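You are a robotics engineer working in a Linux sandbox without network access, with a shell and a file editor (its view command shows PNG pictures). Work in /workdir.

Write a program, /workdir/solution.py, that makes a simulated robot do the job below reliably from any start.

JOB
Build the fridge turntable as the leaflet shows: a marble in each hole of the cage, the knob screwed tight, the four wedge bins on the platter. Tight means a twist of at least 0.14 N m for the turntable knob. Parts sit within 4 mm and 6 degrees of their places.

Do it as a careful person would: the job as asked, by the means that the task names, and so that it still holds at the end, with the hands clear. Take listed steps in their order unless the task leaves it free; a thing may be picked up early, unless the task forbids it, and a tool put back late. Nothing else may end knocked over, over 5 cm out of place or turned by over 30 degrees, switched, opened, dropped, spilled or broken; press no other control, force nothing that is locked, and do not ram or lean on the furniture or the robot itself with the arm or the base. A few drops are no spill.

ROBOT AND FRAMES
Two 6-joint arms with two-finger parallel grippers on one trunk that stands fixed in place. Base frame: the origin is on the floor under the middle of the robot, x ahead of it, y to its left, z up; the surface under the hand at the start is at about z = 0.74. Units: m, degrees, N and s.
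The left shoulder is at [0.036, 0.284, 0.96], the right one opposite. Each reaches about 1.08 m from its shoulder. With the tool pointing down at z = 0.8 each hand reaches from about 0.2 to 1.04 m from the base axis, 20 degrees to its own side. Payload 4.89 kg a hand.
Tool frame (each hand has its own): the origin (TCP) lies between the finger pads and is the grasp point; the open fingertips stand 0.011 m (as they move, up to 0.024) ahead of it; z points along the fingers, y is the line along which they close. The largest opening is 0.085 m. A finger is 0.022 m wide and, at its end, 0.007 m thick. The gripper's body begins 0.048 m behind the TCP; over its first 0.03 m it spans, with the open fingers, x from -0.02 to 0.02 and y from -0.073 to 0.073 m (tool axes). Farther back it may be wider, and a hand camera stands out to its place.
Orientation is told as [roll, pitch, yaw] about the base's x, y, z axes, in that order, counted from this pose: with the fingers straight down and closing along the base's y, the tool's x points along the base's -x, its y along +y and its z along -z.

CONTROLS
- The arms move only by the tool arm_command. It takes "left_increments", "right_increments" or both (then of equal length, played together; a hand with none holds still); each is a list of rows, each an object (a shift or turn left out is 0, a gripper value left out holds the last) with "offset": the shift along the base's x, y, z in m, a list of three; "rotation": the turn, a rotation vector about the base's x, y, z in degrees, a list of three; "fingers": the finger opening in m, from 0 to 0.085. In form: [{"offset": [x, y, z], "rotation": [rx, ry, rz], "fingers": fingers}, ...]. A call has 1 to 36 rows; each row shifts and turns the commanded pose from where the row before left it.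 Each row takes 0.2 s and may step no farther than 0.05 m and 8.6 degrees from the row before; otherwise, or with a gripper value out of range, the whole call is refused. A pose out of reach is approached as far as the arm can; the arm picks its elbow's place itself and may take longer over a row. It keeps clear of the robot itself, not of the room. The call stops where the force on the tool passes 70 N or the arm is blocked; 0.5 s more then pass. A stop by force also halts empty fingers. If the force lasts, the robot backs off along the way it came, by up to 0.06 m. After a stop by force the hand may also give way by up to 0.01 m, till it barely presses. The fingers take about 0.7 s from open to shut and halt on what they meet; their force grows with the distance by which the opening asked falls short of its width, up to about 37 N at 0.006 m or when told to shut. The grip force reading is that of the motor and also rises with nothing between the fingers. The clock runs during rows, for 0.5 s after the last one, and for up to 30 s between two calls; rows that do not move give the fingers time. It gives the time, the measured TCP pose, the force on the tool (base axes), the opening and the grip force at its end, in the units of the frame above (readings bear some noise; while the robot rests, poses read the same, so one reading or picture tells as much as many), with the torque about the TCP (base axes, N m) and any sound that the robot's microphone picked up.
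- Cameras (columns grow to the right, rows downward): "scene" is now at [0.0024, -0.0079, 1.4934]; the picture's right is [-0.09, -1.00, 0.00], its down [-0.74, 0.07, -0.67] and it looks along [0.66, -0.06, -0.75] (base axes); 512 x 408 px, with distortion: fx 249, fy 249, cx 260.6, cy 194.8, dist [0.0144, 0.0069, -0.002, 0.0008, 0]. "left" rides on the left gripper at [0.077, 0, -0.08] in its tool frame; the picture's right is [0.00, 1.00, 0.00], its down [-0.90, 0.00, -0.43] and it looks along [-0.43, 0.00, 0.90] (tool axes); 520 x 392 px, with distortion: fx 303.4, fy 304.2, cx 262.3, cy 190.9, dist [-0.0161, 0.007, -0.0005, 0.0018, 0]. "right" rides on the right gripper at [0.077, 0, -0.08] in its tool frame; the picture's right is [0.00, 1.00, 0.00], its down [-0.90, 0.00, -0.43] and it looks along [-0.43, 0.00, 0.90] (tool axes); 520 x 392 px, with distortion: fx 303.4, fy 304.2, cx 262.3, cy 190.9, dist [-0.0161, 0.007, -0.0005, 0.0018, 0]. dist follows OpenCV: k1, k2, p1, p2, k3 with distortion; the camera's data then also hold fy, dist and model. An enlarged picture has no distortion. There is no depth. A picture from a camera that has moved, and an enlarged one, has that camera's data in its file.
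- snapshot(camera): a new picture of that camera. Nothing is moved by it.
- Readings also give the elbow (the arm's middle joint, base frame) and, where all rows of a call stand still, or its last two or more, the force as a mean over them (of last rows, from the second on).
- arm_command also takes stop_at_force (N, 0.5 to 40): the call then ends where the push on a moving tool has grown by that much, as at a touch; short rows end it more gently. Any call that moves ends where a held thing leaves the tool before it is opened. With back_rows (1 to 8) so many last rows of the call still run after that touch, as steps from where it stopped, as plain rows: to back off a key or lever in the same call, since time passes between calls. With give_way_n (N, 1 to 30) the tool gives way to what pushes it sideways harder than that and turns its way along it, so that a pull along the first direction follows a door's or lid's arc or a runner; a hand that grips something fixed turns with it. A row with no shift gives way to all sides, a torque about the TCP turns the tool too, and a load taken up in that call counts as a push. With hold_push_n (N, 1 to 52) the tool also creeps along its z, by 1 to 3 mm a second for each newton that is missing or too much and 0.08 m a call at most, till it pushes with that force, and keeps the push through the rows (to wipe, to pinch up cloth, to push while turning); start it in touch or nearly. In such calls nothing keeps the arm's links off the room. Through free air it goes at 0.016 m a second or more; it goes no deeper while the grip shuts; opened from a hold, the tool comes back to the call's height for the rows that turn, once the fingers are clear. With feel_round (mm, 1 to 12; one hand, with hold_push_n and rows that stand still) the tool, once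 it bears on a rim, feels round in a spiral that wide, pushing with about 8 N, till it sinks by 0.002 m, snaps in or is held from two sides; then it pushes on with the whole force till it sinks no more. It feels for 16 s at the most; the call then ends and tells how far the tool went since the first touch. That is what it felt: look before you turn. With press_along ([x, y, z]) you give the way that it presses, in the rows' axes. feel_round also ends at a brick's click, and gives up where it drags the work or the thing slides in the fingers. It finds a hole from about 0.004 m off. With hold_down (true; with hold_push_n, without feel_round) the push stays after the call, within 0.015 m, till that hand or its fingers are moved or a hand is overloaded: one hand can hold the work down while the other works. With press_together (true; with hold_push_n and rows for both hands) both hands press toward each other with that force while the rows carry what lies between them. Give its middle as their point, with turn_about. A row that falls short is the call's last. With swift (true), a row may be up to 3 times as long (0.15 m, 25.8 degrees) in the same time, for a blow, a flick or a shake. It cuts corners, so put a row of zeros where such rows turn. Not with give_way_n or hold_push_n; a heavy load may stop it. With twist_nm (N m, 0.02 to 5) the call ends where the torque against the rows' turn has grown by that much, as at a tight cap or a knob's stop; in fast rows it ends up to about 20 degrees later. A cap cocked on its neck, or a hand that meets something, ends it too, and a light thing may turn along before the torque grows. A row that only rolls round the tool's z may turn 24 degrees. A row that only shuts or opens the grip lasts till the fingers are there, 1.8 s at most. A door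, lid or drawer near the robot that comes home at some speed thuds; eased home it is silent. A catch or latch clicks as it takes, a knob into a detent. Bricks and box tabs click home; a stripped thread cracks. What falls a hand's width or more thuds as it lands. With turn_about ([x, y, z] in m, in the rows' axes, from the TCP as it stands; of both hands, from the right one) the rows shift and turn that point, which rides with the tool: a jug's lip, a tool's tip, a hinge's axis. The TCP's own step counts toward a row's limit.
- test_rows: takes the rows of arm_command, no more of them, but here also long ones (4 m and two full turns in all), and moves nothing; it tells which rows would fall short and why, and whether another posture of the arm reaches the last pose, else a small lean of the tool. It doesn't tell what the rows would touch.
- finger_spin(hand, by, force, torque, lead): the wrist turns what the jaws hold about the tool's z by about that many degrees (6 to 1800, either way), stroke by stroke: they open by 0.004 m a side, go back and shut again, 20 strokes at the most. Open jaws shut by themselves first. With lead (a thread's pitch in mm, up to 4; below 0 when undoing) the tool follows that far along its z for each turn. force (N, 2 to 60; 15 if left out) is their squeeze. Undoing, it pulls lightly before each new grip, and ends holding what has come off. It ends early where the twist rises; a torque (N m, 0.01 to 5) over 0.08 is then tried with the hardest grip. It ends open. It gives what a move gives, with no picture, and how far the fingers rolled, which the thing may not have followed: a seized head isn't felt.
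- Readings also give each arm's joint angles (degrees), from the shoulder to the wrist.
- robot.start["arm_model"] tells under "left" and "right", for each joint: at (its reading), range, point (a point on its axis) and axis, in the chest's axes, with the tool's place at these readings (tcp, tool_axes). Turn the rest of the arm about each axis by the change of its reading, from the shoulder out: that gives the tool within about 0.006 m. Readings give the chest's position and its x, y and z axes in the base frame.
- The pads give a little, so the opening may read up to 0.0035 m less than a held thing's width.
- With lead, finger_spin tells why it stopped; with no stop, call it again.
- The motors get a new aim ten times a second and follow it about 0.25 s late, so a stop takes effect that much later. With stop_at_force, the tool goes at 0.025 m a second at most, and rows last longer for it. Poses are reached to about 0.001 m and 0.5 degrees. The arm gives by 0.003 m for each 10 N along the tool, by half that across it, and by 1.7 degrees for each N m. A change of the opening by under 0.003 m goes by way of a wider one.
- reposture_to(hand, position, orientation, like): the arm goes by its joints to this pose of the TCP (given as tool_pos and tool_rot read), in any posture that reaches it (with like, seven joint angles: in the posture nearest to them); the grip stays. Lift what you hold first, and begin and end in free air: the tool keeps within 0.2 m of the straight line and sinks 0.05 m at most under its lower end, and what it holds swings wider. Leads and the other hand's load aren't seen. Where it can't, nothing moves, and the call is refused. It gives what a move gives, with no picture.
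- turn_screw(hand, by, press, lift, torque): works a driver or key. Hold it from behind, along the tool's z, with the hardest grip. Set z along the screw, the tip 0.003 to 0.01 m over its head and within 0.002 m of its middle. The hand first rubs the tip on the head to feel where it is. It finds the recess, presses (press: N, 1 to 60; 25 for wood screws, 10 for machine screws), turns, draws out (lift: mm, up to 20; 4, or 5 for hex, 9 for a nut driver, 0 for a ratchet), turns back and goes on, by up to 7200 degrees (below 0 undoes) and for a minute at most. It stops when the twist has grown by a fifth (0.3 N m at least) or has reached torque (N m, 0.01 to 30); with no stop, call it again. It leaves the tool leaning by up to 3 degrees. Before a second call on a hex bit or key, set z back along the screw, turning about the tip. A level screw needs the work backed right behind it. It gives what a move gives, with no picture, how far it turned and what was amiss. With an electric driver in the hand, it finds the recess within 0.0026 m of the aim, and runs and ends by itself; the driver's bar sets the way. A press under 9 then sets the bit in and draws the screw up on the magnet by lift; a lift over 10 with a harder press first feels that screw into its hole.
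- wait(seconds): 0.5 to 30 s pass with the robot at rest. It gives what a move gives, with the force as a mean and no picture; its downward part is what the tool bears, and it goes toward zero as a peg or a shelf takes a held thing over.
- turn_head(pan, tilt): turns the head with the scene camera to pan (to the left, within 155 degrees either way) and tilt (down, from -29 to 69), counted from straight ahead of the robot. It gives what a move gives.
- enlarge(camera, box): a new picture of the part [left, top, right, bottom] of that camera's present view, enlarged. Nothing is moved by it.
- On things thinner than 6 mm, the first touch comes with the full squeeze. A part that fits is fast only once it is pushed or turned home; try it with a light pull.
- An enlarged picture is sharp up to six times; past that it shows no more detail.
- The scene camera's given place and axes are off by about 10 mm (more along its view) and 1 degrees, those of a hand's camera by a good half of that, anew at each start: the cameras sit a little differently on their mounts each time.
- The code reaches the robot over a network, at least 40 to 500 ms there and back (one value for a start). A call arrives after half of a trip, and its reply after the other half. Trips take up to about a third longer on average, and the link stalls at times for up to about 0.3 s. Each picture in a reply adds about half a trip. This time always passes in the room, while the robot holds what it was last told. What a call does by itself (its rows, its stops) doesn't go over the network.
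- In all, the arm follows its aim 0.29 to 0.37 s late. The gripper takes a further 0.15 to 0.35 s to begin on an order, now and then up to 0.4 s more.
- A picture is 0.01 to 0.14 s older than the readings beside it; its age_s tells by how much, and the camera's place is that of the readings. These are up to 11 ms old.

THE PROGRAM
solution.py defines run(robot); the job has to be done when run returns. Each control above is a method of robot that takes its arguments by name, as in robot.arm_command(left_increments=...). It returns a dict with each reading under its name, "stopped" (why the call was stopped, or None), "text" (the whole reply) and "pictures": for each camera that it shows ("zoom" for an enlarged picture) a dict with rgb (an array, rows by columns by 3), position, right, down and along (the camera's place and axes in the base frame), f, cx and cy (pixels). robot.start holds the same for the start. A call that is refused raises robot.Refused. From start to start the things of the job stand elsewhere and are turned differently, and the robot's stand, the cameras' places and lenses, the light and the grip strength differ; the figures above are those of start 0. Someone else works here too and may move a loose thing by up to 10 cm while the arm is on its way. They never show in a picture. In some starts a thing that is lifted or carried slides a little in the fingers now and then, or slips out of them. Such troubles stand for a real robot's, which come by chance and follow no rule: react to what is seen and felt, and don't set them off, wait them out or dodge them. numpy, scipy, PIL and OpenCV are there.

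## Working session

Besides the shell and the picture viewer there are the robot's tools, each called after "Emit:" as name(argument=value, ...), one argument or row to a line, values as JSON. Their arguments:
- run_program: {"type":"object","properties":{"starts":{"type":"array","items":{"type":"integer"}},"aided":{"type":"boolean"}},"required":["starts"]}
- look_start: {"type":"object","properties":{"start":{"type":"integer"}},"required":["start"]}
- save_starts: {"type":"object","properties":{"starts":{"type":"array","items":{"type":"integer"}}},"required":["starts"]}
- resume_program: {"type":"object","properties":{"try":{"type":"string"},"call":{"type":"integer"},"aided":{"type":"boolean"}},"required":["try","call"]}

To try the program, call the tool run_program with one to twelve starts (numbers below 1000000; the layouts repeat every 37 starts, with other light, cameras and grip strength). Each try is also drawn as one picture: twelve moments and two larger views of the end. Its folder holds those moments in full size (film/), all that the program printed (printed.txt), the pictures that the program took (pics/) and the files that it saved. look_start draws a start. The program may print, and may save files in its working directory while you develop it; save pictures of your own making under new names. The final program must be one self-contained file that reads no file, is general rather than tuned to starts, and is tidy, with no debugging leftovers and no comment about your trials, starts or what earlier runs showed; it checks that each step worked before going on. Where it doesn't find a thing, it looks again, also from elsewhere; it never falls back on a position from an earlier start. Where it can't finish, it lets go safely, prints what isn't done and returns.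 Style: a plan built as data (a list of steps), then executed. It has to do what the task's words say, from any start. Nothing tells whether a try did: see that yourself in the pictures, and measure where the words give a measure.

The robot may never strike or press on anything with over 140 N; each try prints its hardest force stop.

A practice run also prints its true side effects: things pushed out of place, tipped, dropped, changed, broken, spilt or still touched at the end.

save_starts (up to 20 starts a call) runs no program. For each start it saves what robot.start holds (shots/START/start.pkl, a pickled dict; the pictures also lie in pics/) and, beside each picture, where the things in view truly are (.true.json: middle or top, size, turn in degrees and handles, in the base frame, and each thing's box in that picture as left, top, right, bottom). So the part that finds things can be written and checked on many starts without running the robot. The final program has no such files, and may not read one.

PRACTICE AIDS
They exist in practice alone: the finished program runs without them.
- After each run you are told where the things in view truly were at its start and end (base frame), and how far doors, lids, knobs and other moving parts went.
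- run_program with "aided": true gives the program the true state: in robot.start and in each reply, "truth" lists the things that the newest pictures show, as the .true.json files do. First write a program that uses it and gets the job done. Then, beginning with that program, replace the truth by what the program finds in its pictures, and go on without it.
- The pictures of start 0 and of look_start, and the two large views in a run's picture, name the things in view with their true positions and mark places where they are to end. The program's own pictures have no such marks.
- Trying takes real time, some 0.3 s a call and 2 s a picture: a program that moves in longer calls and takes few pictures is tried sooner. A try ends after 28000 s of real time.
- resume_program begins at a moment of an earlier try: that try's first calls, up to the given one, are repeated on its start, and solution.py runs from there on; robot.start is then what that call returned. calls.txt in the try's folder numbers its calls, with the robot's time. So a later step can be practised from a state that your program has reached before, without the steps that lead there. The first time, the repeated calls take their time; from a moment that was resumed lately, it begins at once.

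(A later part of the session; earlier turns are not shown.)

```bash
cd /workdir && wc -l src/*.py && cat src/10_head.py src/20_kinds.py
```

```text
   86 src/10_head.py
  161 src/20_kinds.py
  181 src/30_arm.py
  270 src/40_vision.py
  298 src/50_bench.py
  434 src/60_job.py
   54 src/90_plan.py
 1484 total
"""Builds the marble turntable: cage, eight marbles, platter, spacer, knob, four wedge bins.

The head camera finds the parts roughly. The hand cameras, calibrated on the cage, measure them on
the table and again in the fingers. Every step is checked by sight and touch and redone if it failed.
Lengths are in metres, angles in degrees, poses are 4 x 4 matrices in the base frame.
"""
import itertools
from dataclasses import dataclass
from functools import cached_property, lru_cache

import cv2
import numpy as np
from scipy import ndimage
from scipy.optimize import least_squares
from scipy.spatial import ConvexHull
from scipy.spatial.transform import Rotation


class Setback(Exception):
    """An attempt went wrong in a way that another attempt may mend."""


class Lost(Setback):
    """The carried part has left the fingers."""


# ---------------------------------------------------------------------------------- geometry

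def shift(x=0.0, y=0.0, z=0.0):
    pose = np.eye(4)
    pose[:3, 3] = x, y, z
    return pose


def turn(x=0.0, y=0.0, z=0.0):
    pose = np.eye(4)
    pose[:3, :3] = cv2.Rodrigues(np.radians([float(x), float(y), float(z)]))[0]
    return pose


def apply(pose, points):
    return np.asarray(points) @ pose[:3, :3].T + pose[:3, 3]


def unit(v):
    return v / np.maximum(np.linalg.norm(v, axis=-1, keepdims=True), 1e-12)


def wrap(angle, period=360.0):
    return (angle + period / 2) % period - period / 2


def bearing(v):
    return np.degrees(np.arctan2(v[1], v[0]))


def apart(a, b):
    """Level distance between two points."""
    return float(np.hypot(a[0] - b[0], a[1] - b[1]))


def swing(a, b):
    """The shortest rotation vector that takes direction a to direction b."""
    axis = np.cross(a, b)
    return unit(axis) * np.degrees(np.arctan2(np.linalg.norm(axis), np.dot(a, b)))


def tilt_of(pose):
    return float(np.degrees(np.arccos(np.clip(pose[2, 2], -1, 1))))


def arc(radius, z=0.0, count=48, start=0.0, end=360.0):
    angles = np.radians(np.linspace(start, end, count + 1))
    return np.c_[radius * np.cos(angles), radius * np.sin(angles), np.full(count + 1, z)]


UP = np.array([0.0, 0.0, 1.0])
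FINGERS_DOWN = np.diag([-1.0, 1.0, -1.0, 1.0])
inverse = np.linalg.inv


def attitude(yaw, pitch=0.0):
    """A tool orientation: pitched about its closing axis, then turned about the vertical."""
    return turn(z=yaw) @ turn(y=pitch) @ FINGERS_DOWN


# ---------------------------------------------------------------------------------- the parts
# A part's frame lies on its underside, on the turntable's axis; a marble's in its middle.

MARBLE_RADIUS = 0.010
HOLES = arc(0.058, count=8)[:8]
POST_TOP = 0.103
THREAD, THREAD_PITCH_MM = 0.010, 1.5
BIN_RADIUS, BIN_INSET, BIN_WALL, BIN_HEIGHT = 0.10475, 0.00375, 0.003, 0.055
SEAT = {"cage": 0.010, "marble": 0.020, "platter": 0.030, "spacer": 0.080, "knob": 0.093, "bin": 0.034}
TOP, NEAR_SIDE, FAR_SIDE = (0, 1), (1, 0), (-1, 0.15)    # whence an edge shows: outward and upward


def edge(curve, facing=TOP):
    """Rows of point, direction and the side from which it shows, along a counterclockwise curve."""
    along = unit(np.diff(curve, axis=0))
    normal = facing[0] * np.cross(along, UP) + facing[1] * UP
    return np.stack([(curve[1:] + curve[:-1]) / 2, along, normal], axis=1)


def ring(radius, z, count=48, facing=TOP, centre=(0.0, 0.0, 0.0)):
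    return edge(arc(radius / np.cos(np.pi / count), z, count) + centre, facing)


def lobes(z):
    """The outline of the knob's head."""
    return arc(0.01755 + 0.0005 * np.cos(np.linspace(0, 24 * np.pi, 97)), z, 96)


def border(corners, count):
    sides = [np.linspace(a, b, count, endpoint=False) for a, b in zip(corners, np.roll(corners, -1, axis=0))]
    return np.vstack(sides + [corners[0]])


def wedge(inset, radius, corner, z):
    """A bin's outline: a quarter disc with its point cut off."""
    start = np.degrees(np.arcsin(inset / radius))
    bow = arc(radius, z, 30, start, 90 - start)
    a, b = (inset, corner, z), (corner, inset, z)
    return np.vstack([bow, np.linspace(bow[-1], a, 17)[1:], np.linspace(a, b, 7)[1:],
                      np.linspace(b, bow[0], 17)[1:]])


def oblong(depth, width):
    return np.array([(1, -1, 0), (1, 1, 0), (-1, 1, 0), (-1, -1, 0)]) * (depth / 2, width / 2, 0)


def prism(outline, top):
    return np.vstack([outline, outline * (1, 1, 0) + top * UP])


def drum(radius, top, bottom=0.0):
    return prism(arc(radius, bottom, 20)[:-1], top)


@dataclass(eq=False)
class Kind:
    colour: str
    footprint: np.ndarray
    levels: tuple           # heights at which it fills its footprint
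    solids: list            # corner points of convex pieces
    edges: list = ()
    period: float = 0.0     # the turn after which it looks the same; 0 if it is round
    width: float = 0.0      # between the pads when it is held
    count: int = 1

    @cached_property
    def planes(self):
        return [np.unique(ConvexHull(solid).equations.round(6), axis=0) for solid in self.solids]

    @cached_property
    def corners(self):
        return np.vstack(self.solids)

    @cached_property
    def edge_rows(self):
        return np.vstack(self.edges)

    @cached_property
    def middle(self):
        return (self.solids[0].min(axis=0) + self.solids[0].max(axis=0)) / 2

    @cached_property
    def size(self):
        return float(np.linalg.norm(self.solids[0] - self.middle, axis=1).max())


BIN_OUTLINE = wedge(BIN_INSET, BIN_RADIUS, 0.025, 0.0)
RIBS = [edge(apply(turn(z=yaw), np.linspace((0.022, y, 0.012), (0.102, y, 0.012), 15)))
        for yaw in (0, 90, 180, 270) for y in (-0.0015, 0.0015)]
KINDS = {
    "leaflet": Kind("grey", oblong(0.193, 0.42), (0.0,),
                    [np.vstack([oblong(0.193, 0.42), oblong(0.004, 0.42) + 0.265 * UP])], period=180),
    "board": Kind("brown", oblong(0.084, 0.156), (0.009,), [prism(oblong(0.084, 0.156), 0.009)],
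                  [edge(border(oblong(0.084, 0.156) + 0.009 * UP, 20))]
                  + [ring(0.007, 0.009, 12, centre=(x, y, 0))
                     for x in (-0.02, 0.02) for y in (-0.054, -0.018, 0.018, 0.054)], period=180),
    "base": Kind("grey", arc(0.085), (0.002, 0.014), [drum(0.086, 0.014), drum(0.008, POST_TOP)],
                 [ring(0.0848, 0.014, 80), ring(0.0808, 0.014, 80)]),
    "cage": Kind("orange", arc(0.076), (0.0, 0.007), [drum(0.077, 0.007), drum(0.017, 0.018)],
                 [ring(0.076, 0.007, 64), ring(0.017, 0.018, 32)]
                 + [ring(0.0111, 0.007, 20, centre=hole) for hole in HOLES],
                 period=45, width=0.034),
    "marble": Kind("blue", arc(MARBLE_RADIUS), (0.006, 0.014), [drum(0.010, 0.010, -0.010)],
                   [ring(0.0099, 0.0, 60)], width=0.020, count=8),
    "platter": Kind("grey", arc(0.110), (0.003, 0.020), [drum(0.111, 0.020), drum(0.016, 0.050)],
                    [ring(0.110, 0.020, 90), ring(0.107, 0.020, 90), ring(0.107, 0.004, 24, FAR_SIDE),
                     ring(0.016, 0.050, 40), ring(0.007, 0.050, 16)] + RIBS, period=90, width=0.031),
    "spacer": Kind("black", arc(0.014), (0.001, 0.012), [drum(0.014, 0.012)],
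                   [ring(0.014, 0.0118, 60, FAR_SIDE), ring(0.014, 0.0002, 60, NEAR_SIDE)], width=0.028),
    "knob": Kind("teal", arc(0.018), (0.015, 0.029), [drum(0.018, 0.030, 0.015), drum(0.011, 0.015)],
                 [edge(lobes(0.029), FAR_SIDE), edge(lobes(0.0155), NEAR_SIDE)], period=30, width=0.036),
    "bin": Kind("green", BIN_OUTLINE, (0.003, BIN_HEIGHT), [prism(BIN_OUTLINE[::2], BIN_HEIGHT)],
                [edge(BIN_OUTLINE + BIN_HEIGHT * UP), edge(BIN_OUTLINE, NEAR_SIDE),
                 edge(wedge(BIN_INSET + BIN_WALL, BIN_RADIUS - BIN_WALL, 0.0281, BIN_HEIGHT))],
                period=360, width=0.004, count=4),
}


@dataclass(eq=False)
class Thing:
    kind: str
    pose: np.ndarray
    fitted: bool = False    # it is part of the turntable by now

    @property
    def origin(self):
        return self.pose[:3, 3]

    @property
    def middle(self):
        return apply(self.pose, KINDS[self.kind].middle)

    def edges_seen(self, eye, screens):
        """Its edge rows that the other things leave in sight."""
        rows = KINDS[self.kind].edge_rows
        return rows[~hidden(eye, apply(self.pose, rows[:, 0]), [other for other in screens if other is not self])]

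    def distance(self, points):
        """From each point to this thing; below 0 inside it."""
        local = apply(inverse(self.pose), points)
        return np.min([(local @ planes[:, :3].T + planes[:, 3]).max(axis=-1)
                       for planes in KINDS[self.kind].planes], axis=0)


def clearance(points, things, enough=0.03):
    """The least distance from the points to the things, up to `enough`."""
    least = enough
    for thing in things:
        corners = apply(thing.pose, KINDS[thing.kind].corners)
        near = ((points > corners.min(axis=0) - enough) & (points < corners.max(axis=0) + enough)).all(axis=1)
        if near.any():
            least = min(least, thing.distance(points[near]).min())
    return least


def hidden(eye, points, things):
    """For each point, whether one of the things stands between it and the eye."""
    rays = points[:, None] + np.geomspace(0.003, 0.4, 50)[:, None] * unit(eye - points)[:, None]
    return np.any([np.zeros(len(points))] + [thing.distance(rays).min(axis=1) < 0 for thing in things], axis=0)
```

```bash
cd /workdir && cat src/30_arm.py src/40_vision.py
```

```text
# ---------------------------------------------------------------------------------- the hands

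WIDE_OPEN = 0.085
PAD_HALF_WIDTH = 0.011


def fingertip(opening):
    """How far the fingertips stand ahead of the TCP."""
    return 0.0243 - 0.057 + np.sqrt(0.057 ** 2 - (opening / 2 - 0.005) ** 2)


def hand_boxes(opening):
    """The hand as boxes (x, y and z ranges in the tool frame), the fingers' first."""
    half, tip = opening / 2, fingertip(opening)
    finger = [(PAD_HALF_WIDTH, (half, half + 0.007), (tip - 0.006, tip)),
              (PAD_HALF_WIDTH, (half, half + 0.014), (tip - 0.040, tip - 0.006)),
              (0.015, (half, half + 0.030), (tip - 0.062, tip - 0.040)),
              (0.020, (0.0, 0.050 + 0.55 * half), (-0.055, tip - 0.062)),
              (0.020, (0.0, 0.064 + 0.22 * half), (-0.085, -0.055))]
    boxes = [((-x, x), tuple(sorted((side * y[0], side * y[1]))), z)
             for x, y, z in finger for side in (-1, 1)]
    return boxes + [((-0.04, 0.04), (-0.04, 0.04), (-0.30, -0.085)),
                    ((0.04, 0.105), (-0.025, 0.025), (-0.125, -0.07)),
                    ((-0.056, -0.03), (-0.02, 0.02), (-0.122, -0.08))]


@lru_cache(maxsize=None)
def hand_points(opening):
    """Points on the hand's surface, densest at the fingertips."""
    points = []
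    for box in hand_boxes(opening):
        spacing = 0.006 if box[2][1] > 0 else 0.012 if box[2][1] > -0.06 else 0.022
        grid = np.array(list(itertools.product(
            *(np.linspace(a, b, int(np.ceil((b - a) / spacing)) + 1) for a, b in box))))
        points.append(grid[np.isclose(grid[:, :, None], np.array(box)).any(axis=(1, 2))])
    return np.vstack(points)


class Arm:
    """One arm: what it can reach, its moves and what it holds."""

    def __init__(self, robot, name):
        self.robot, self.name = robot, name
        self.reading = robot.start
        self.aim = self.pose
        self.load = None
        self.mount_error = None
        model = robot.start["arm_model"][name]
        chest = np.array(robot.start["chest position"])
        point, axis = np.array(model["point"]) + chest, np.array(model["axis"])
        tcp = np.array(model["tcp"]) + chest
        self.root = point[0]
        self.side = np.sign(self.root[1])
        self.sideways = (point[5] - point[0]) @ axis[1]
        self.wrist_link = np.linalg.norm(np.cross(point[6] - point[5], axis[6]))
        self.tool_length = abs((tcp - point[5]) @ axis[6])
        self.stretch = sum(np.linalg.norm(np.cross(point[b] - point[a], axis[1]))
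                           for a, b in ((1, 3), (3, 4)))
        self.camera = inverse(self.pose) @ camera_pose(robot.start["pictures"][name])
        self.home = shift(0.44, 0.58 * self.side, 1.08) @ attitude(20 * self.side)

    @property
    def pose(self):
        pose = shift(*self.reading[self.name + "_tool_pos"])
        angles = self.reading[self.name + "_tool_rot"]
        pose[:3, :3] = Rotation.from_euler("xyz", angles, degrees=True).as_matrix()
        return pose @ FINGERS_DOWN

    @property
    def opening(self):
        return float(np.clip(round(self.reading[self.name + "_width"], 3), 0.0, WIDE_OPEN))

    @property
    def held(self):
        """The load where it is now; `load` itself is told in the tool frame."""
        return Thing(self.load.kind, self.pose @ self.load.pose)

    def heading(self, point):
        """The bearing of the arm's plane when the wrist stands over this point."""
        distance = max(apart(point, self.root), 0.2)
        return bearing(point[:2] - self.root[:2]) - np.degrees(np.arcsin(self.sideways / distance))

    def posture(self, pose):
        """The distance from shoulder to wrist, and the last joint's angle, at this tool pose."""
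        along, ahead = pose[:3, 2], -pose[:3, 0]
        wrist = pose[:3, 3] - self.tool_length * along
        normal = turn(z=self.heading(wrist))[:3, 1]
        link = unit(np.cross(along, normal))
        span = np.linalg.norm(np.cross(wrist - self.wrist_link * link - self.root, normal))
        return span, np.degrees(np.arctan2(np.cross(ahead, link) @ along, link @ ahead))

    def reaches(self, pose):
        span, roll = self.posture(pose)
        return 0.2 < span < self.stretch - 0.015 and abs(roll) < 160

    def line(self, start, goal):
        """A straight path as a function of 0..1 that keeps the wrist in range, and its whole turn."""
        ends = []
        for pose in (start, goal):
            lean = swing(-UP, pose[:3, 2])
            yaw = bearing(-(turn(*-lean) @ pose)[:3, 0])
            near = self.heading(pose[:3, 3]) + self.posture(pose)[1]
            ends.append(np.r_[pose[:3, 3], lean, near + wrap(yaw - near)])

        def at(share):
            v = ends[0] + share * (ends[1] - ends[0])
            return shift(*v[:3]) @ turn(*v[3:6]) @ attitude(v[6])

        change = ends[1] - ends[0]
        return at, np.linalg.norm(change[3:6]) + abs(change[6])

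    def command(self, rows, **options):
        self.reading = self.robot.arm_command(**{self.name + "_increments": rows}, **options)
        return self.reading["stopped"]

    def move(self, *goals, step=0.04, touch=None, fingers=None):
        """Goes through the goals on straight lines. Tells whether a push of `touch` N ended it."""
        poses = [self.aim]
        for goal in goals:
            at, angle = self.line(poses[-1], goal)
            need = max(np.linalg.norm(goal[:3, 3] - poses[-1][:3, 3]) / step, angle / 8.0)
            if need > 1e-3:
                count = int(np.ceil(need))
                pace = np.ones(count) if touch else np.r_[0.4, np.ones(count), 0.5, 0.15]
                poses += [at(share) for share in np.cumsum(pace) / pace.sum()]
        options = {"stop_at_force": touch} if touch else {}
        for first in range(0, len(poses) - 1, 36):
            part = poses[first:first + 37]
            rows = [{"offset": (b[:3, 3] - a[:3, 3]).tolist(),
                     "rotation": Rotation.from_matrix(b[:3, :3] @ a[:3, :3].T).as_rotvec(True).tolist()}
                    for a, b in zip(part, part[1:])]
            if fingers is not None and abs(fingers - self.opening) > 0.003:
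                rows[0]["fingers"] = fingers
            stopped = self.command(rows, **options)
            error = self.pose - part[-1]
            off = max(np.linalg.norm(error[:3, 3]), 0.12 * np.abs(error[:3, :3]).max())
            self.aim = self.pose if stopped or off > 0.0016 else part[-1]
            self.check_load()
            if touch and stopped:
                return True
            if stopped or off > 0.01:
                raise Setback(f"the {self.name} arm did not get there: {stopped or 'it fell short'}")
        return False

    def settle(self, goal, tolerance=0.0006):
        """Goes to a pose nearby and trims off what the joints' play leaves."""
        self.move(goal, step=0.015)
        for _ in range(4):
            error = goal[:3, 3] - self.pose[:3, 3]
            if np.linalg.norm(error[:2]) < tolerance:
                break
            self.move(shift(*0.7 * error) @ self.aim)

    def rise(self, height, step=0.015):
        self.move(shift(z=height) @ self.aim, step=step)

    def lower(self, depth, step=0.0015, touch=4.0):
        """Goes down by `depth` at most. Tells whether it came to bear on something."""
        return self.move(shift(z=-depth) @ self.aim, step=step, touch=touch)

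    def feel_round(self):
        """Presses down lightly and feels round for the hole."""
        self.command([{}] * 3, hold_push_n=5, feel_round=3, press_along=[0, 0, -1])
        self.aim = self.pose
        self.check_load()
        self.rise(0.002)

    def grip(self, opening):
        self.load = None
        self.command([{"fingers": float(opening)}])

    def rest(self, seconds=0.5):
        self.reading = self.robot.wait(seconds=seconds)
        self.check_load()

    def check_load(self):
        if self.load and self.opening < KINDS[self.load.kind].width * 0.4:
            kind, self.load = self.load.kind, None
            raise Lost(f"the {kind} slipped out of the {self.name} hand")


# ---------------------------------------------------------------------------------- seeing

MAP_CELL = 0.002
MAP_CORNER = np.array([0.2, -0.9])
MAP_SIZE = (550, 900)


def camera_pose(picture):
    pose = shift(*picture["position"])
    u, _, v = np.linalg.svd(np.array([picture["right"], picture["down"], picture["along"]]).T)
    pose[:3, :3] = u @ v
    return pose


def nudge(six):
    return shift(*six[:3]) @ turn(*six[3:6])


class View:
    """A picture, freed of distortion, with its camera. Colours are told against the table's."""

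    def __init__(self, picture, mount_error=None, table_tone=None):
        self.lens = np.array([[picture["f"], 0, picture["cx"]],
                              [0, picture.get("fy", picture["f"]), picture["cy"]], [0, 0, 1.0]])
        self.rgb = np.ascontiguousarray(picture["rgb"]).astype(np.float32)
        self.size = self.rgb.shape[1::-1]
        if np.any(picture.get("dist", 0)):
            maps = cv2.initUndistortRectifyMap(self.lens, np.array(picture["dist"], float), None,
                                               self.lens, self.size, cv2.CV_32FC1)
            self.rgb = cv2.remap(self.rgb, *maps, cv2.INTER_LINEAR, borderMode=cv2.BORDER_REPLICATE)
        self.told_pose = camera_pose(picture)
        self.pose = self.told_pose if mount_error is None else self.told_pose @ nudge(mount_error)
        self.table_tone = table_tone
        self.clear = np.zeros(self.rgb.shape[:2], np.uint8)
        self.clear[3:-3, 3:-3] = 1

    @property
    def eye(self):
        return self.pose[:3, 3]

    def project(self, points):
        local = (points - self.eye) @ self.pose[:3, :3] @ self.lens.T
        return local[..., :2] / np.maximum(local[..., 2:], 0.005)

    def cast(self, pixels, z):
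        rays = np.c_[pixels, np.ones(len(pixels))] @ inverse(self.lens).T @ self.pose[:3, :3].T
        return self.eye + rays * (z - self.eye[2]) / rays[:, 2:]

    def hide(self, corners):
        """Marks what lies behind this convex body as not seen."""
        cv2.fillConvexPoly(self.clear, cv2.convexHull(self.project(corners).round().astype(np.int32)), 0)

    @staticmethod
    def sample(image, pixels):
        """The image at an array (rows by columns by 2) of pixels; 0 outside."""
        return cv2.remap(image.astype(np.float32, copy=False), pixels.astype(np.float32), None, cv2.INTER_LINEAR)

    def sees(self, points):
        return self.sample(self.clear, self.project(points)[None])[0] > 0.99

    def from_above(self, image, z):
        """The image laid on the level plane at height z, in the map's cells (rows are y)."""
        plane = np.array([[MAP_CELL, 0, 0], [0, MAP_CELL, 0], np.r_[MAP_CORNER, z] - self.eye]).T
        to_pixels = self.lens @ self.pose[:3, :3].T @ plane
        laid = cv2.warpPerspective(image.astype(np.float32), to_pixels, MAP_SIZE,
                                   flags=cv2.INTER_LINEAR | cv2.WARP_INVERSE_MAP)
        rows, columns = np.ogrid[:MAP_SIZE[1], :MAP_SIZE[0]]
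        laid[to_pixels[2, 0] * columns + to_pixels[2, 1] * rows + to_pixels[2, 2] <= 0] = 0
        return laid

    @cached_property
    def tone(self):
        """Logarithms of red to green, blue to green and brightness."""
        rgb = cv2.GaussianBlur(self.rgb, (0, 0), 0.7) + 8
        return np.log(np.dstack([rgb[..., 0] / rgb[..., 1], rgb[..., 2] / rgb[..., 1], rgb.mean(axis=2)]))

    @cached_property
    def colours(self):
        red, blue, light = np.moveaxis(self.tone - self.table_tone, 2, 0)
        return {"table": (np.abs(red) < 0.07) & (np.abs(blue) < 0.09) & (light > -0.6),
                "brown": (red - blue > 0.085) & (red < 0.24),
                "orange": (red > 0.24) & (blue < -0.12),
                "grey": (blue - red > 0.18) & (blue > 0.11) & (red > -0.28) & (light > -1.1),
                "black": (light < -0.85) & (red > -0.28) & (red < 0.1) & (blue > -0.02) & (blue < 0.45),
                "blue": (blue > 0.42) & (blue > -0.55 * red) & (red < -0.2),
                "teal": (red < -0.62) & (blue > 0.15) & (blue < -0.5 * red),
                "green": (red < -0.24) & (red > -0.8) & (blue < 0.19)}

    def colour_share(self, thing):
        """How much of a thing's body shows in the thing's colour."""
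        kind = KINDS[thing.kind]
        body = np.vstack([kind.middle + share * (kind.solids[0] - kind.middle) for share in (0.3, 0.55, 0.8)])
        return self.sample(self.colours[kind.colour], self.project(apply(thing.pose, body))[None]).mean()

    @cached_property
    def slopes(self):
        smooth = cv2.GaussianBlur(self.rgb, (0, 0), 0.9)
        return [cv2.Sobel(smooth, cv2.CV_32F, *order) / 8 for order in ((1, 0), (0, 1))]

    @cached_property
    def grain(self):
        """Each pixel's edge direction as a doubled angle; its length nears 1 on a clear edge."""
        gx, gy = self.slopes
        xx, yy, xy = (gx * gx).sum(axis=2), (gy * gy).sum(axis=2), (gx * gy).sum(axis=2)
        return np.dstack([xx - yy, 2 * xy]) / (xx + yy + 50)[..., None]


@lru_cache(maxsize=None)
def stencil(name, yaw):
    """Weights that reward a part's colour just inside its footprint and punish it just outside."""
    kind = KINDS[name]
    band = 3 if kind.size < 0.03 else 5
    outline = apply(turn(z=yaw), kind.footprint - kind.middle)[:, :2] / MAP_CELL
    half = int(np.abs(outline).max()) + band + 2
    cells = np.dstack(np.mgrid[-half:half + 1, -half:half + 1][::-1])
    planes = ConvexHull(outline).equations
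    outside = (cells @ planes[:, :2].T + planes[:, 2]).max(axis=2)
    inner, outer = (outside <= 0) & (outside > -band), (outside > 1) & (outside < band + 1)
    return (inner / inner.sum() - outer / outer.sum()).astype(np.float32) / 2


def spot(views, name, floor, within=1.0, least=0.5):
    """Finds things of one kind that stand at the height `floor`, by colour and footprint; best first."""
    kind = KINDS[name]
    votes, voters = 0.0, 0.0
    for view in views:
        heights = [floor + level for level in kind.levels]
        filled = np.min([view.from_above(view.colours[kind.colour], z) for z in heights], axis=0)
        seen = np.min([view.from_above(view.clear, z) for z in heights], axis=0) * within
        votes, voters = votes + (2 * filled - 1) * seen, voters + seen
    evidence = (votes / np.maximum(voters, 1)).astype(np.float32)
    x, y, width, height = cv2.boundingRect((evidence > 0).astype(np.uint8))
    if not width:
        return []
    left, top = max(x - 12, 0), max(y - 12, 0)
    evidence = evidence[top:y + height + 12, left:x + width + 12]
    yaws = {"bin": range(0, 360, 8), "board": range(0, 180, 5), "leaflet": range(-30, 31, 2)}.get(name, [0])
    scores = np.array([cv2.filter2D(evidence, -1, stencil(name, yaw), borderType=cv2.BORDER_CONSTANT)
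                       for yaw in yaws])
    best = scores.max(axis=0)
    things = []
    while best.max() > least and len(things) < 30:
        row, column = np.unravel_index(best.argmax(), best.shape)
        middle = MAP_CORNER + MAP_CELL * np.array([left + column, top + row])
        pose = (shift(*middle, floor - kind.corners[:, 2].min()) @ turn(z=yaws[scores[:, row, column].argmax()])
                @ shift(*-kind.middle[:2]))
        things.append(Thing(name, pose))
        cv2.circle(best, (int(column), int(row)), int(1.15 * kind.size / MAP_CELL), -1.0, -1)
    return things


def shown_edges(view, rows, pose):
    """The edge points that face the camera, each with a second point a little along the edge."""
    points, along, facing = np.moveaxis(rows, 1, 0)
    eye = apply(inverse(pose), view.eye)
    if rows is KINDS["marble"].edge_rows:
        points, along, facing = np.moveaxis(apply(turn(*swing(UP, unit(eye))), rows), 1, 0)
    shown = (unit(eye - points) * facing).sum(axis=1) > 0.08
    return points[shown], points[shown] + 1e-4 * along[shown]


def drawn_edges(view, poses, edges):
    """The edge points' pixels and normals in the picture, for one pose or an array of them."""
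    here, there = (view.project(points @ np.swapaxes(poses[..., :3, :3], -1, -2) + poses[..., None, :3, 3])
                   for points in edges)
    return here, unit(there - here)[..., ::-1] * (1, -1)


def match_edges(view, rows, pose, reach):
    """Pairs model points with picture edges up to `reach` pixels off. Also gives the share paired."""
    edges = shown_edges(view, rows, pose)
    pixels, normals = drawn_edges(view, pose, edges)
    offsets = np.arange(-reach - 0.1, reach + 0.15, 0.1)
    pixels = pixels[:, None] + offsets[:, None] * normals[:, None]
    gx, gy = (view.sample(slope, pixels) for slope in view.slopes)
    strength = np.linalg.norm(gx * normals[:, None, :1] + gy * normals[:, None, 1:], axis=2)
    strength = ndimage.gaussian_filter1d(strength, 5, axis=1, mode="nearest")
    peak = strength.argmax(axis=1)
    seen = view.sample(view.clear, pixels).min(axis=1) > 0.99
    good = seen & (peak > 0) & (peak < len(offsets) - 1) & (strength.max(axis=1) > 3.5)
    return edges[0][good], pixels[good, peak[good]], normals[good], good.sum() / max(seen.sum(), 15)


def edge_misses(view, pose, match):
    points, pixels, normals, _ = match
    return ((view.project(apply(pose, points)) - pixels) * normals).sum(axis=1)


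def fit(view, thing, spans, frame=None, rows=None):
    """Fits a thing's edges, or the given edge rows, to a picture. Gives its pose and the share found.

    `spans` tells how far it may lie from its pose so far: three shifts and three turns along the
    axes of `frame` (the base's axes at the thing's middle if left out).
    """
    guess, spans = thing.pose, np.array(spans, float)
    free = np.flatnonzero(spans)
    frame = shift(*thing.middle) if frame is None else frame
    rows = KINDS[thing.kind].edge_rows if rows is None else rows
    if len(shown_edges(view, rows, guess)[0]) < 12:
        return guess, 0.0
    in_frame = inverse(frame) @ guess

    def poses(shares):
        six = np.zeros((len(shares), 6))
        six[:, free] = shares * spans[free]
        moves = np.tile(np.eye(4), (len(six), 1, 1))
        moves[:, :3, :3] = Rotation.from_rotvec(six[:, 3:], degrees=True).as_matrix()
        moves[:, :3, 3] = six[:, :3]
        return frame @ moves @ in_frame

    def lattice(counts, blur):
        axes = [np.arange(-n, n + 1) * blur / r for n, r in zip(counts, reach)]
        return np.array(list(itertools.product(*axes)))

    def polish(shares):
        for window in (3.0, 2.0, 2.0):
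            match = match_edges(view, rows, poses(shares[None])[0], window)
            shares = least_squares(lambda s: np.r_[edge_misses(view, poses(s[None])[0], match), 0.5 * s],
                                   shares, loss="soft_l1", f_scale=0.5).x
        pose = poses(shares[None])[0]
        return pose, match_edges(view, rows, pose, 1.5)[3]

    edges = shown_edges(view, rows, guess)
    pixels, normals = drawn_edges(view, guess, edges)
    moved = drawn_edges(view, poses(0.1 * np.eye(len(free))), edges)[0] - pixels
    reach = 10 * np.abs((moved * normals).sum(axis=2)).max(axis=1) + 1e-6
    blur = 1.5
    while np.prod(2 * np.round(reach / blur) + 1) > 2500:
        blur *= 1.15
    tried = lattice(np.round(reach / blur), blur)
    while True:
        pixels, normals = drawn_edges(view, poses(tried), edges)
        grain = view.sample(cv2.GaussianBlur(view.grain * view.clear[..., None], (0, 0), 0.6 * blur), pixels)
        nx, ny = np.moveaxis(normals, 2, 0)
        scores = (grain[..., 0] * (nx * nx - ny * ny) + grain[..., 1] * 2 * nx * ny).sum(axis=1)
        best = tried[np.argsort(-scores)[:8]]
        edges = shown_edges(view, rows, poses(best[:1])[0])
        if blur < 1.2:
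            break
        blur *= 0.6
        tried = (best[:, None] + lattice((reach > blur).astype(int), blur)).reshape(-1, len(free))
    return max(polish(np.zeros(len(free))), polish(best[0]), key=lambda result: result[1])


def solve_mount(views, poses):
    """A camera's mounting error, from its views of the cage and the pose that each view suggests.

    Gives the error, the cage's true pose and the least share of its edges that a view bears out.
    """
    first = poses[0]
    yaw = bearing(first[:3, 0])
    poses = [pose @ turn(z=45 * round((yaw - bearing(pose[:3, 0])) / 45)) for pose in poses]

    def place(x):
        for view in views:
            view.pose = view.told_pose @ nudge(x)
        return shift(*x[6:9]) @ turn(z=x[9])

    def misses(x):
        cage = place(x)
        return np.concatenate([edge_misses(view, cage, match) for view, match in zip(views, matches)])

    x = np.r_[np.zeros(6), first[:3, 3], yaw]
    for _ in range(3):
        matches = [match_edges(view, KINDS["cage"].edge_rows, pose, 2.0) for view, pose in zip(views, poses)]
        x = least_squares(misses, x, loss="soft_l1", f_scale=0.5, x_scale="jac").x
        poses = [place(x)] * len(views)
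    return x[:6], poses[0], min(match[3] for match in matches)
```

```bash
cd /workdir && cat src/50_bench.py
```

```text
# ---------------------------------------------------------------------------------- the bench

NOMINAL_TABLE = 0.74
LOOSE_KINDS = ("base", "cage", "platter", "bin", "knob", "spacer", "marble")
CUBE = np.array(list(itertools.product((-1, 1), repeat=3)), float)
CALIBRATION_VIEWS = [(0, -25, 0.28), (75, 25, 0.28), (145, 0, 0.33), (0, 25, 0.30), (-75, 0, 0.28),
                     (-145, 20, 0.30)]


class Bench:
    """What the robot knows of the table, how it looks at it and how it gets about over it."""

    def __init__(self, robot):
        self.robot = robot
        self.arms = [Arm(robot, "left"), Arm(robot, "right")]
        self.table = NOMINAL_TABLE
        self.table_map = None
        self.table_tones = {}
        self.head_error = np.zeros(6)
        self.things = []

    def loose(self, name):
        return [thing for thing in self.things if thing.kind == name and not thing.fitted]

    def fitted(self, name):
        return [thing for thing in self.things if thing.kind == name and thing.fitted]

    def assembly(self):
        return [thing for thing in self.things if thing.fitted]

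    def without(self, *things):
        return [thing for thing in self.things if thing not in things]

    def other(self, arm):
        return self.arms[arm is self.arms[0]]

    # ---- pictures

    def view(self, arm, around=None):
        """A picture from a hand's camera: all of it, or enlarged around some points."""
        if around is None:
            picture = self.robot.snapshot(camera=arm.name)["pictures"][arm.name]
        else:
            whole = View(self.robot.start["pictures"][arm.name])
            whole.pose = arm.pose @ arm.camera
            picture = self.enlarged(arm.name, whole, around)
        view = View(picture, arm.mount_error, self.table_tones[arm.name])
        margin = 0.008 if arm.mount_error is None else 0.0007
        for box in hand_boxes(arm.opening)[:8]:
            view.hide(apply(arm.pose, np.array(list(itertools.product(*box))) + margin * CUBE))
        return view

    def enlarged(self, camera, whole, points):
        pixels = np.clip(whole.project(points), 0, whole.size)
        half = np.maximum(np.ptp(pixels, axis=0) / 2, np.array(whole.size) / 6)
        middle = np.clip((pixels.min(axis=0) + pixels.max(axis=0)) / 2, half, whole.size - half)
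        box = [int(value) for value in np.r_[middle - half, middle + half]]
        return self.robot.enlarge(camera=camera, box=box)["pictures"]["zoom"]

    def close_up(self, arm, thing, margin=0.012):
        corners = apply(thing.pose, KINDS[thing.kind].solids[0])
        return self.view(arm, (corners[:, None] + margin * CUBE).reshape(-1, 3))

    def learn_table(self, whole):
        """Finds the table's outline, and its colour in each camera."""
        def commonest_tone(view, region):
            seen = region & (view.from_above(view.clear, self.table) > 0.99)
            tones = view.from_above(view.tone, self.table)[seen]
            tone = np.median(tones, axis=0)
            for radius in (0.15, 0.1, 0.06, 0.06):
                tone = np.median(tones[np.linalg.norm((tones - tone)[:, :2], axis=1) < radius], axis=0)
            return tone

        y, x = np.mgrid[:MAP_SIZE[1], :MAP_SIZE[0]] * MAP_CELL + MAP_CORNER[::-1, None, None]
        whole.table_tone = commonest_tone(whole, (x > 0.4) & (x < 0.9) & (np.abs(y) < 0.5))
        wood = ndimage.binary_opening(whole.from_above(whole.colours["table"], self.table) > 0.5, iterations=3)
        labels = ndimage.label(wood)[0]
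        top = (labels == np.bincount(labels[wood]).argmax()).astype(np.uint8)
        cv2.fillConvexPoly(top, cv2.convexHull(cv2.findNonZero(top)), 1)
        self.table_map = cv2.erode(top, np.ones((11, 11), np.uint8)) > 0
        self.table_tones["scene"] = whole.table_tone
        for arm in self.arms:
            self.table_tones[arm.name] = commonest_tone(View(self.robot.start["pictures"][arm.name]),
                                                        self.table_map)

    # ---- finding things

    def take_in(self, views):
        """Brings the list of loose things up to date from views that share one standpoint."""
        eye = views[0].eye

        def in_sight(thing, margin):
            kind = KINDS[thing.kind]
            rim = apply(thing.pose, kind.solids[0] + margin * unit(kind.solids[0] - kind.middle))
            return np.any([view.sees(rim) for view in views], axis=0).mean()

        for name in LOOSE_KINDS:
            wanted = KINDS[name].count - len(self.fitted(name))
            screens = [thing for thing in self.things if thing.fitted or thing.kind == "leaflet"]
            found = [thing for thing in (spot(views, name, self.table, self.table_map) if wanted else [])
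                     if in_sight(thing, 0.0) > 0.75 and not hidden(eye, thing.middle[None], screens)[0]][:wanted]
            for old in self.loose(name):
                replaced = len(found) == wanted or any(apart(old.middle, new.middle) < 0.03 for new in found)
                if replaced or (in_sight(old, 0.025) == 1 and not hidden(eye, old.middle[None], self.without(old))[0]):
                    self.things.remove(old)
            self.things += found

    def survey(self):
        """Looks the whole table over with the head camera, the arms out of the way."""
        for arm in self.arms:
            self.park(arm)
        whole = View(self.robot.snapshot(camera="scene")["pictures"]["scene"], self.head_error)
        if self.table_map is None:
            self.learn_table(whole)
        views = []
        for x, y in itertools.product((0.5, 0.88), (-0.46, 0.0, 0.46)):
            patch = oblong(0.5, 0.6) + (x, y, self.table)
            view = View(self.enlarged("scene", whole, patch), self.head_error, self.table_tones["scene"])
            for arm in self.arms:
                inward = turn(z=arm.heading(arm.pose[:3, 3]))[:3, 1] * arm.sideways
                view.hide(np.vstack([arm.root + 0.09 * CUBE, arm.root + inward + 0.08 * CUBE]))
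            views.append(view)
        for name, least in (("leaflet", 0.25), ("board", 0.45)):
            found = spot(views, name, self.table, self.table_map, least)[:1]
            if found:
                self.things = self.without(*self.loose(name)) + found
        self.take_in(views)
        return views[0]

    def align_head(self, view, pairs):
        """Corrects the head camera's mounting from pairs of where it saw a thing and where that truly is."""
        seen, true = (np.array(points) for points in zip(*pairs))
        pixels = view.project(seen)
        usual = np.array([0.01, 0.01, 0.015, 1.0, 1.0, 1.0])

        def misses(shares):
            view.pose = view.told_pose @ nudge(shares * usual)
            return np.r_[(view.project(true) - pixels).ravel(), shares]

        self.head_error = least_squares(misses, np.zeros(6), loss="soft_l1").x * usual

    def sweep(self, name):
        """Searches the table with the hand cameras until a loose thing of this kind turns up."""
        for x, y in itertools.product((0.9, 0.68, 0.45), (-0.45, -0.15, 0.15, 0.45)):
            point = np.array([x, y, self.table])
            arm = self.nearest_arm(point)
            try:
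                self.look_at(arm, point, 0.36)
            except Setback:
                continue
            self.take_in([self.view(arm)])
            if self.loose(name):
                return

    def find(self, name):
        """The loose things of a kind; searches anew where none is known."""
        if not self.loose(name):
            self.survey()
        if not self.loose(name):
            self.sweep(name)
        if not self.loose(name):
            raise Setback(f"no loose {name} is to be seen")
        return self.loose(name)

    def inspect(self, arm, thing):
        """Looks closely where a loose thing was, and gives the nearest of its kind, measured."""
        name = thing.kind
        for _ in range(3):
            expected = thing.middle
            self.look_at(arm, expected, 0.27 + max(KINDS[name].size - 0.07, 0) * 2)
            view = self.view(arm)
            self.things = self.without(thing)
            self.take_in([view])
            for board in self.loose("board"):
                if apart(board.middle, expected) < 0.13:
                    pose, share = fit(view, board, (0.015, 0.015, 0, 0, 0, 8))
                    board.pose = pose if share > 0.6 else board.pose
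            near = [other for other in self.loose(name) if apart(other.middle, expected) < 0.14]
            if not near:
                break
            thing = min(near, key=lambda other: apart(other.middle, expected))
            if apart(thing.middle, expected) < 0.035:
                if name == "marble":
                    self.triangulate(arm, thing)
                else:
                    self.measure(arm, thing)
                return thing
        raise Setback(f"the {name} is no longer where it was seen")

    def measure(self, arm, thing):
        """Makes the pose of a loose thing in view exact."""
        name = thing.kind
        spin = min(KINDS[name].period / 2, 45) if name != "bin" else 10
        depth = 0.02 if arm.mount_error is None else 0
        pose, share = fit(self.close_up(arm, thing), thing, (0.01, 0.01, depth, 0, 0, spin))
        if share < 0.55:
            raise Setback(f"the {name} does not lie as expected")
        thing.pose = pose

    def triangulate(self, arm, marble):
        """Finds a marble in view from two sides, as it may lie on the table or on something else."""
        sides = [arm.aim @ shift(y=y) for y in (0.07, -0.07)]
        aside = max(sides, key=lambda pose: clearance(apply(pose, hand_points(WIDE_OPEN)), self.things)
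                    + arm.reaches(pose) - 0.01 * arm.posture(pose)[0])
        weights, middles = [], []
        for standpoint in (None, aside):
            if standpoint is not None:
                self.travel(arm, standpoint)
                arm.rest()
            view = self.close_up(arm, marble, 0.02)
            sight = unit(view.eye - marble.middle)
            marble.pose, share = fit(view, marble, (0.008, 0.008, 0.03, 0, 0, 0),
                                     shift(*marble.middle) @ turn(*swing(UP, sight)))
            if share < 0.5:
                raise Setback("the marble does not lie as expected")
            weights.append(np.eye(3) - 0.998 * np.outer(sight, sight))
            middles.append(weights[-1] @ marble.middle)
        x, y, z = np.linalg.solve(sum(weights), sum(middles))
        marble.pose = shift(x, y, max(z, self.table + MARBLE_RADIUS))

    def calibrate(self, arm, cage):
        """Finds how a hand camera sits on its mount by viewing the cage from all sides."""
        views, poses = [], []
        for yaw, pitch, distance in CALIBRATION_VIEWS:
            try:
                self.look_at(arm, cage.middle, distance, yaw, pitch)
            except Setback:
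                continue
            view = self.close_up(arm, cage, 0.02)
            for found in spot([view], "cage", cage.origin[2], least=0.25)[:1]:
                found.pose = fit(view, found, (0.006, 0.006, 0.02, 0, 0, 23))[0]
                pose, share = fit(view, found, (0.002, 0.002, 0.004, 2, 2, 2))
                if share > 0.7:
                    views.append(view)
                    poses.append(pose)
        if len(views) < 4:
            raise Setback("the cage was not seen from enough sides")
        error, pose, share = solve_mount(views, poses)
        if share < 0.7:
            raise Setback("the views of the cage do not agree")
        cage.pose = pose
        arm.mount_error = error
        arm.camera = arm.camera @ nudge(error)

    # ---- getting about

    def nearest_arm(self, point):
        """The arm that has it easiest; one that is already at work is slightly preferred."""
        return min(self.arms, key=lambda arm: apart(arm.root, point) + 0.03 * self.parked(arm))

    @staticmethod
    def parked(arm):
        return np.linalg.norm(arm.pose[:3, 3] - arm.home[:3, 3]) < 0.02

    def park(self, arm):
        if not self.parked(arm):
            arm.move(*self.route(arm, arm.home))

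    def route(self, arm, goal, opening=None):
        """Waypoints to a goal: up, across at the lowest height that clears everything, and down."""
        body = hand_points(max(arm.opening, opening or 0.0))
        if arm.load:
            body = np.vstack([body, apply(arm.load.pose, KINDS[arm.load.kind].corners)])
        for height in np.arange(BIN_HEIGHT + 0.012, 0.32, 0.012):
            ends = [shift(z=max(self.table + height - apply(pose, body)[:, 2].min(), 0)) @ pose
                    for pose in (arm.aim, goal)]
            at, angle = arm.line(*ends)
            count = int(max(apart(ends[0][:3, 3], ends[1][:3, 3]) / 0.012, angle / 8)) + 2
            path = [at(share) for share in np.linspace(0, 1, count)]
            gaps = [clearance(apply(pose, body), self.things) for pose in path]
            if min(gaps) > 0.011:
                return [*ends, goal]
        raise Setback(f"the {arm.name} arm has no clear way")

    def travel(self, arm, goal, opening=None):
        self.park(self.other(arm))
        arm.move(*self.route(arm, goal, opening), step=0.025 if arm.load else 0.045, fingers=opening)

    def look_at(self, arm, point, distance, yaw=0, pitch=8):
        """Brings the hand camera to view a point, as nearly from the wished-for side as it can."""
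        if arm.load:
            raise Setback(f"the {arm.name} hand is not free")
        sight = arm.camera[:3, :3] @ unit(np.array([0.0, -0.17, 1.0]))
        screens = [thing for thing in self.things if thing.distance(point[None])[0] > 0.005]
        options = []
        for more_yaw, more_pitch in itertools.product(range(-90, 91, 30), (8, 0, -10, -20, -30, -40, -50)):
            pose = (shift(*point) @ attitude(arm.heading(point) + yaw + more_yaw, pitch + more_pitch)
                    @ shift(*(-distance * sight - arm.camera[:3, 3])))
            body = apply(pose, hand_points(WIDE_OPEN))
            if arm.reaches(pose) and body[:, 2].min() > self.table + 0.075 and clearance(body, self.things) > 0.025:
                blocked = hidden((pose @ arm.camera)[:3, 3], point[None], screens)[0]
                options.append((abs(more_yaw) / 50 + abs(more_pitch) / 10 + 10 * blocked, pose))
        if not options:
            raise Setback(f"the {arm.name} camera cannot get a view")
        self.travel(arm, min(options, key=lambda option: option[0])[1], WIDE_OPEN)
        arm.rest()
```

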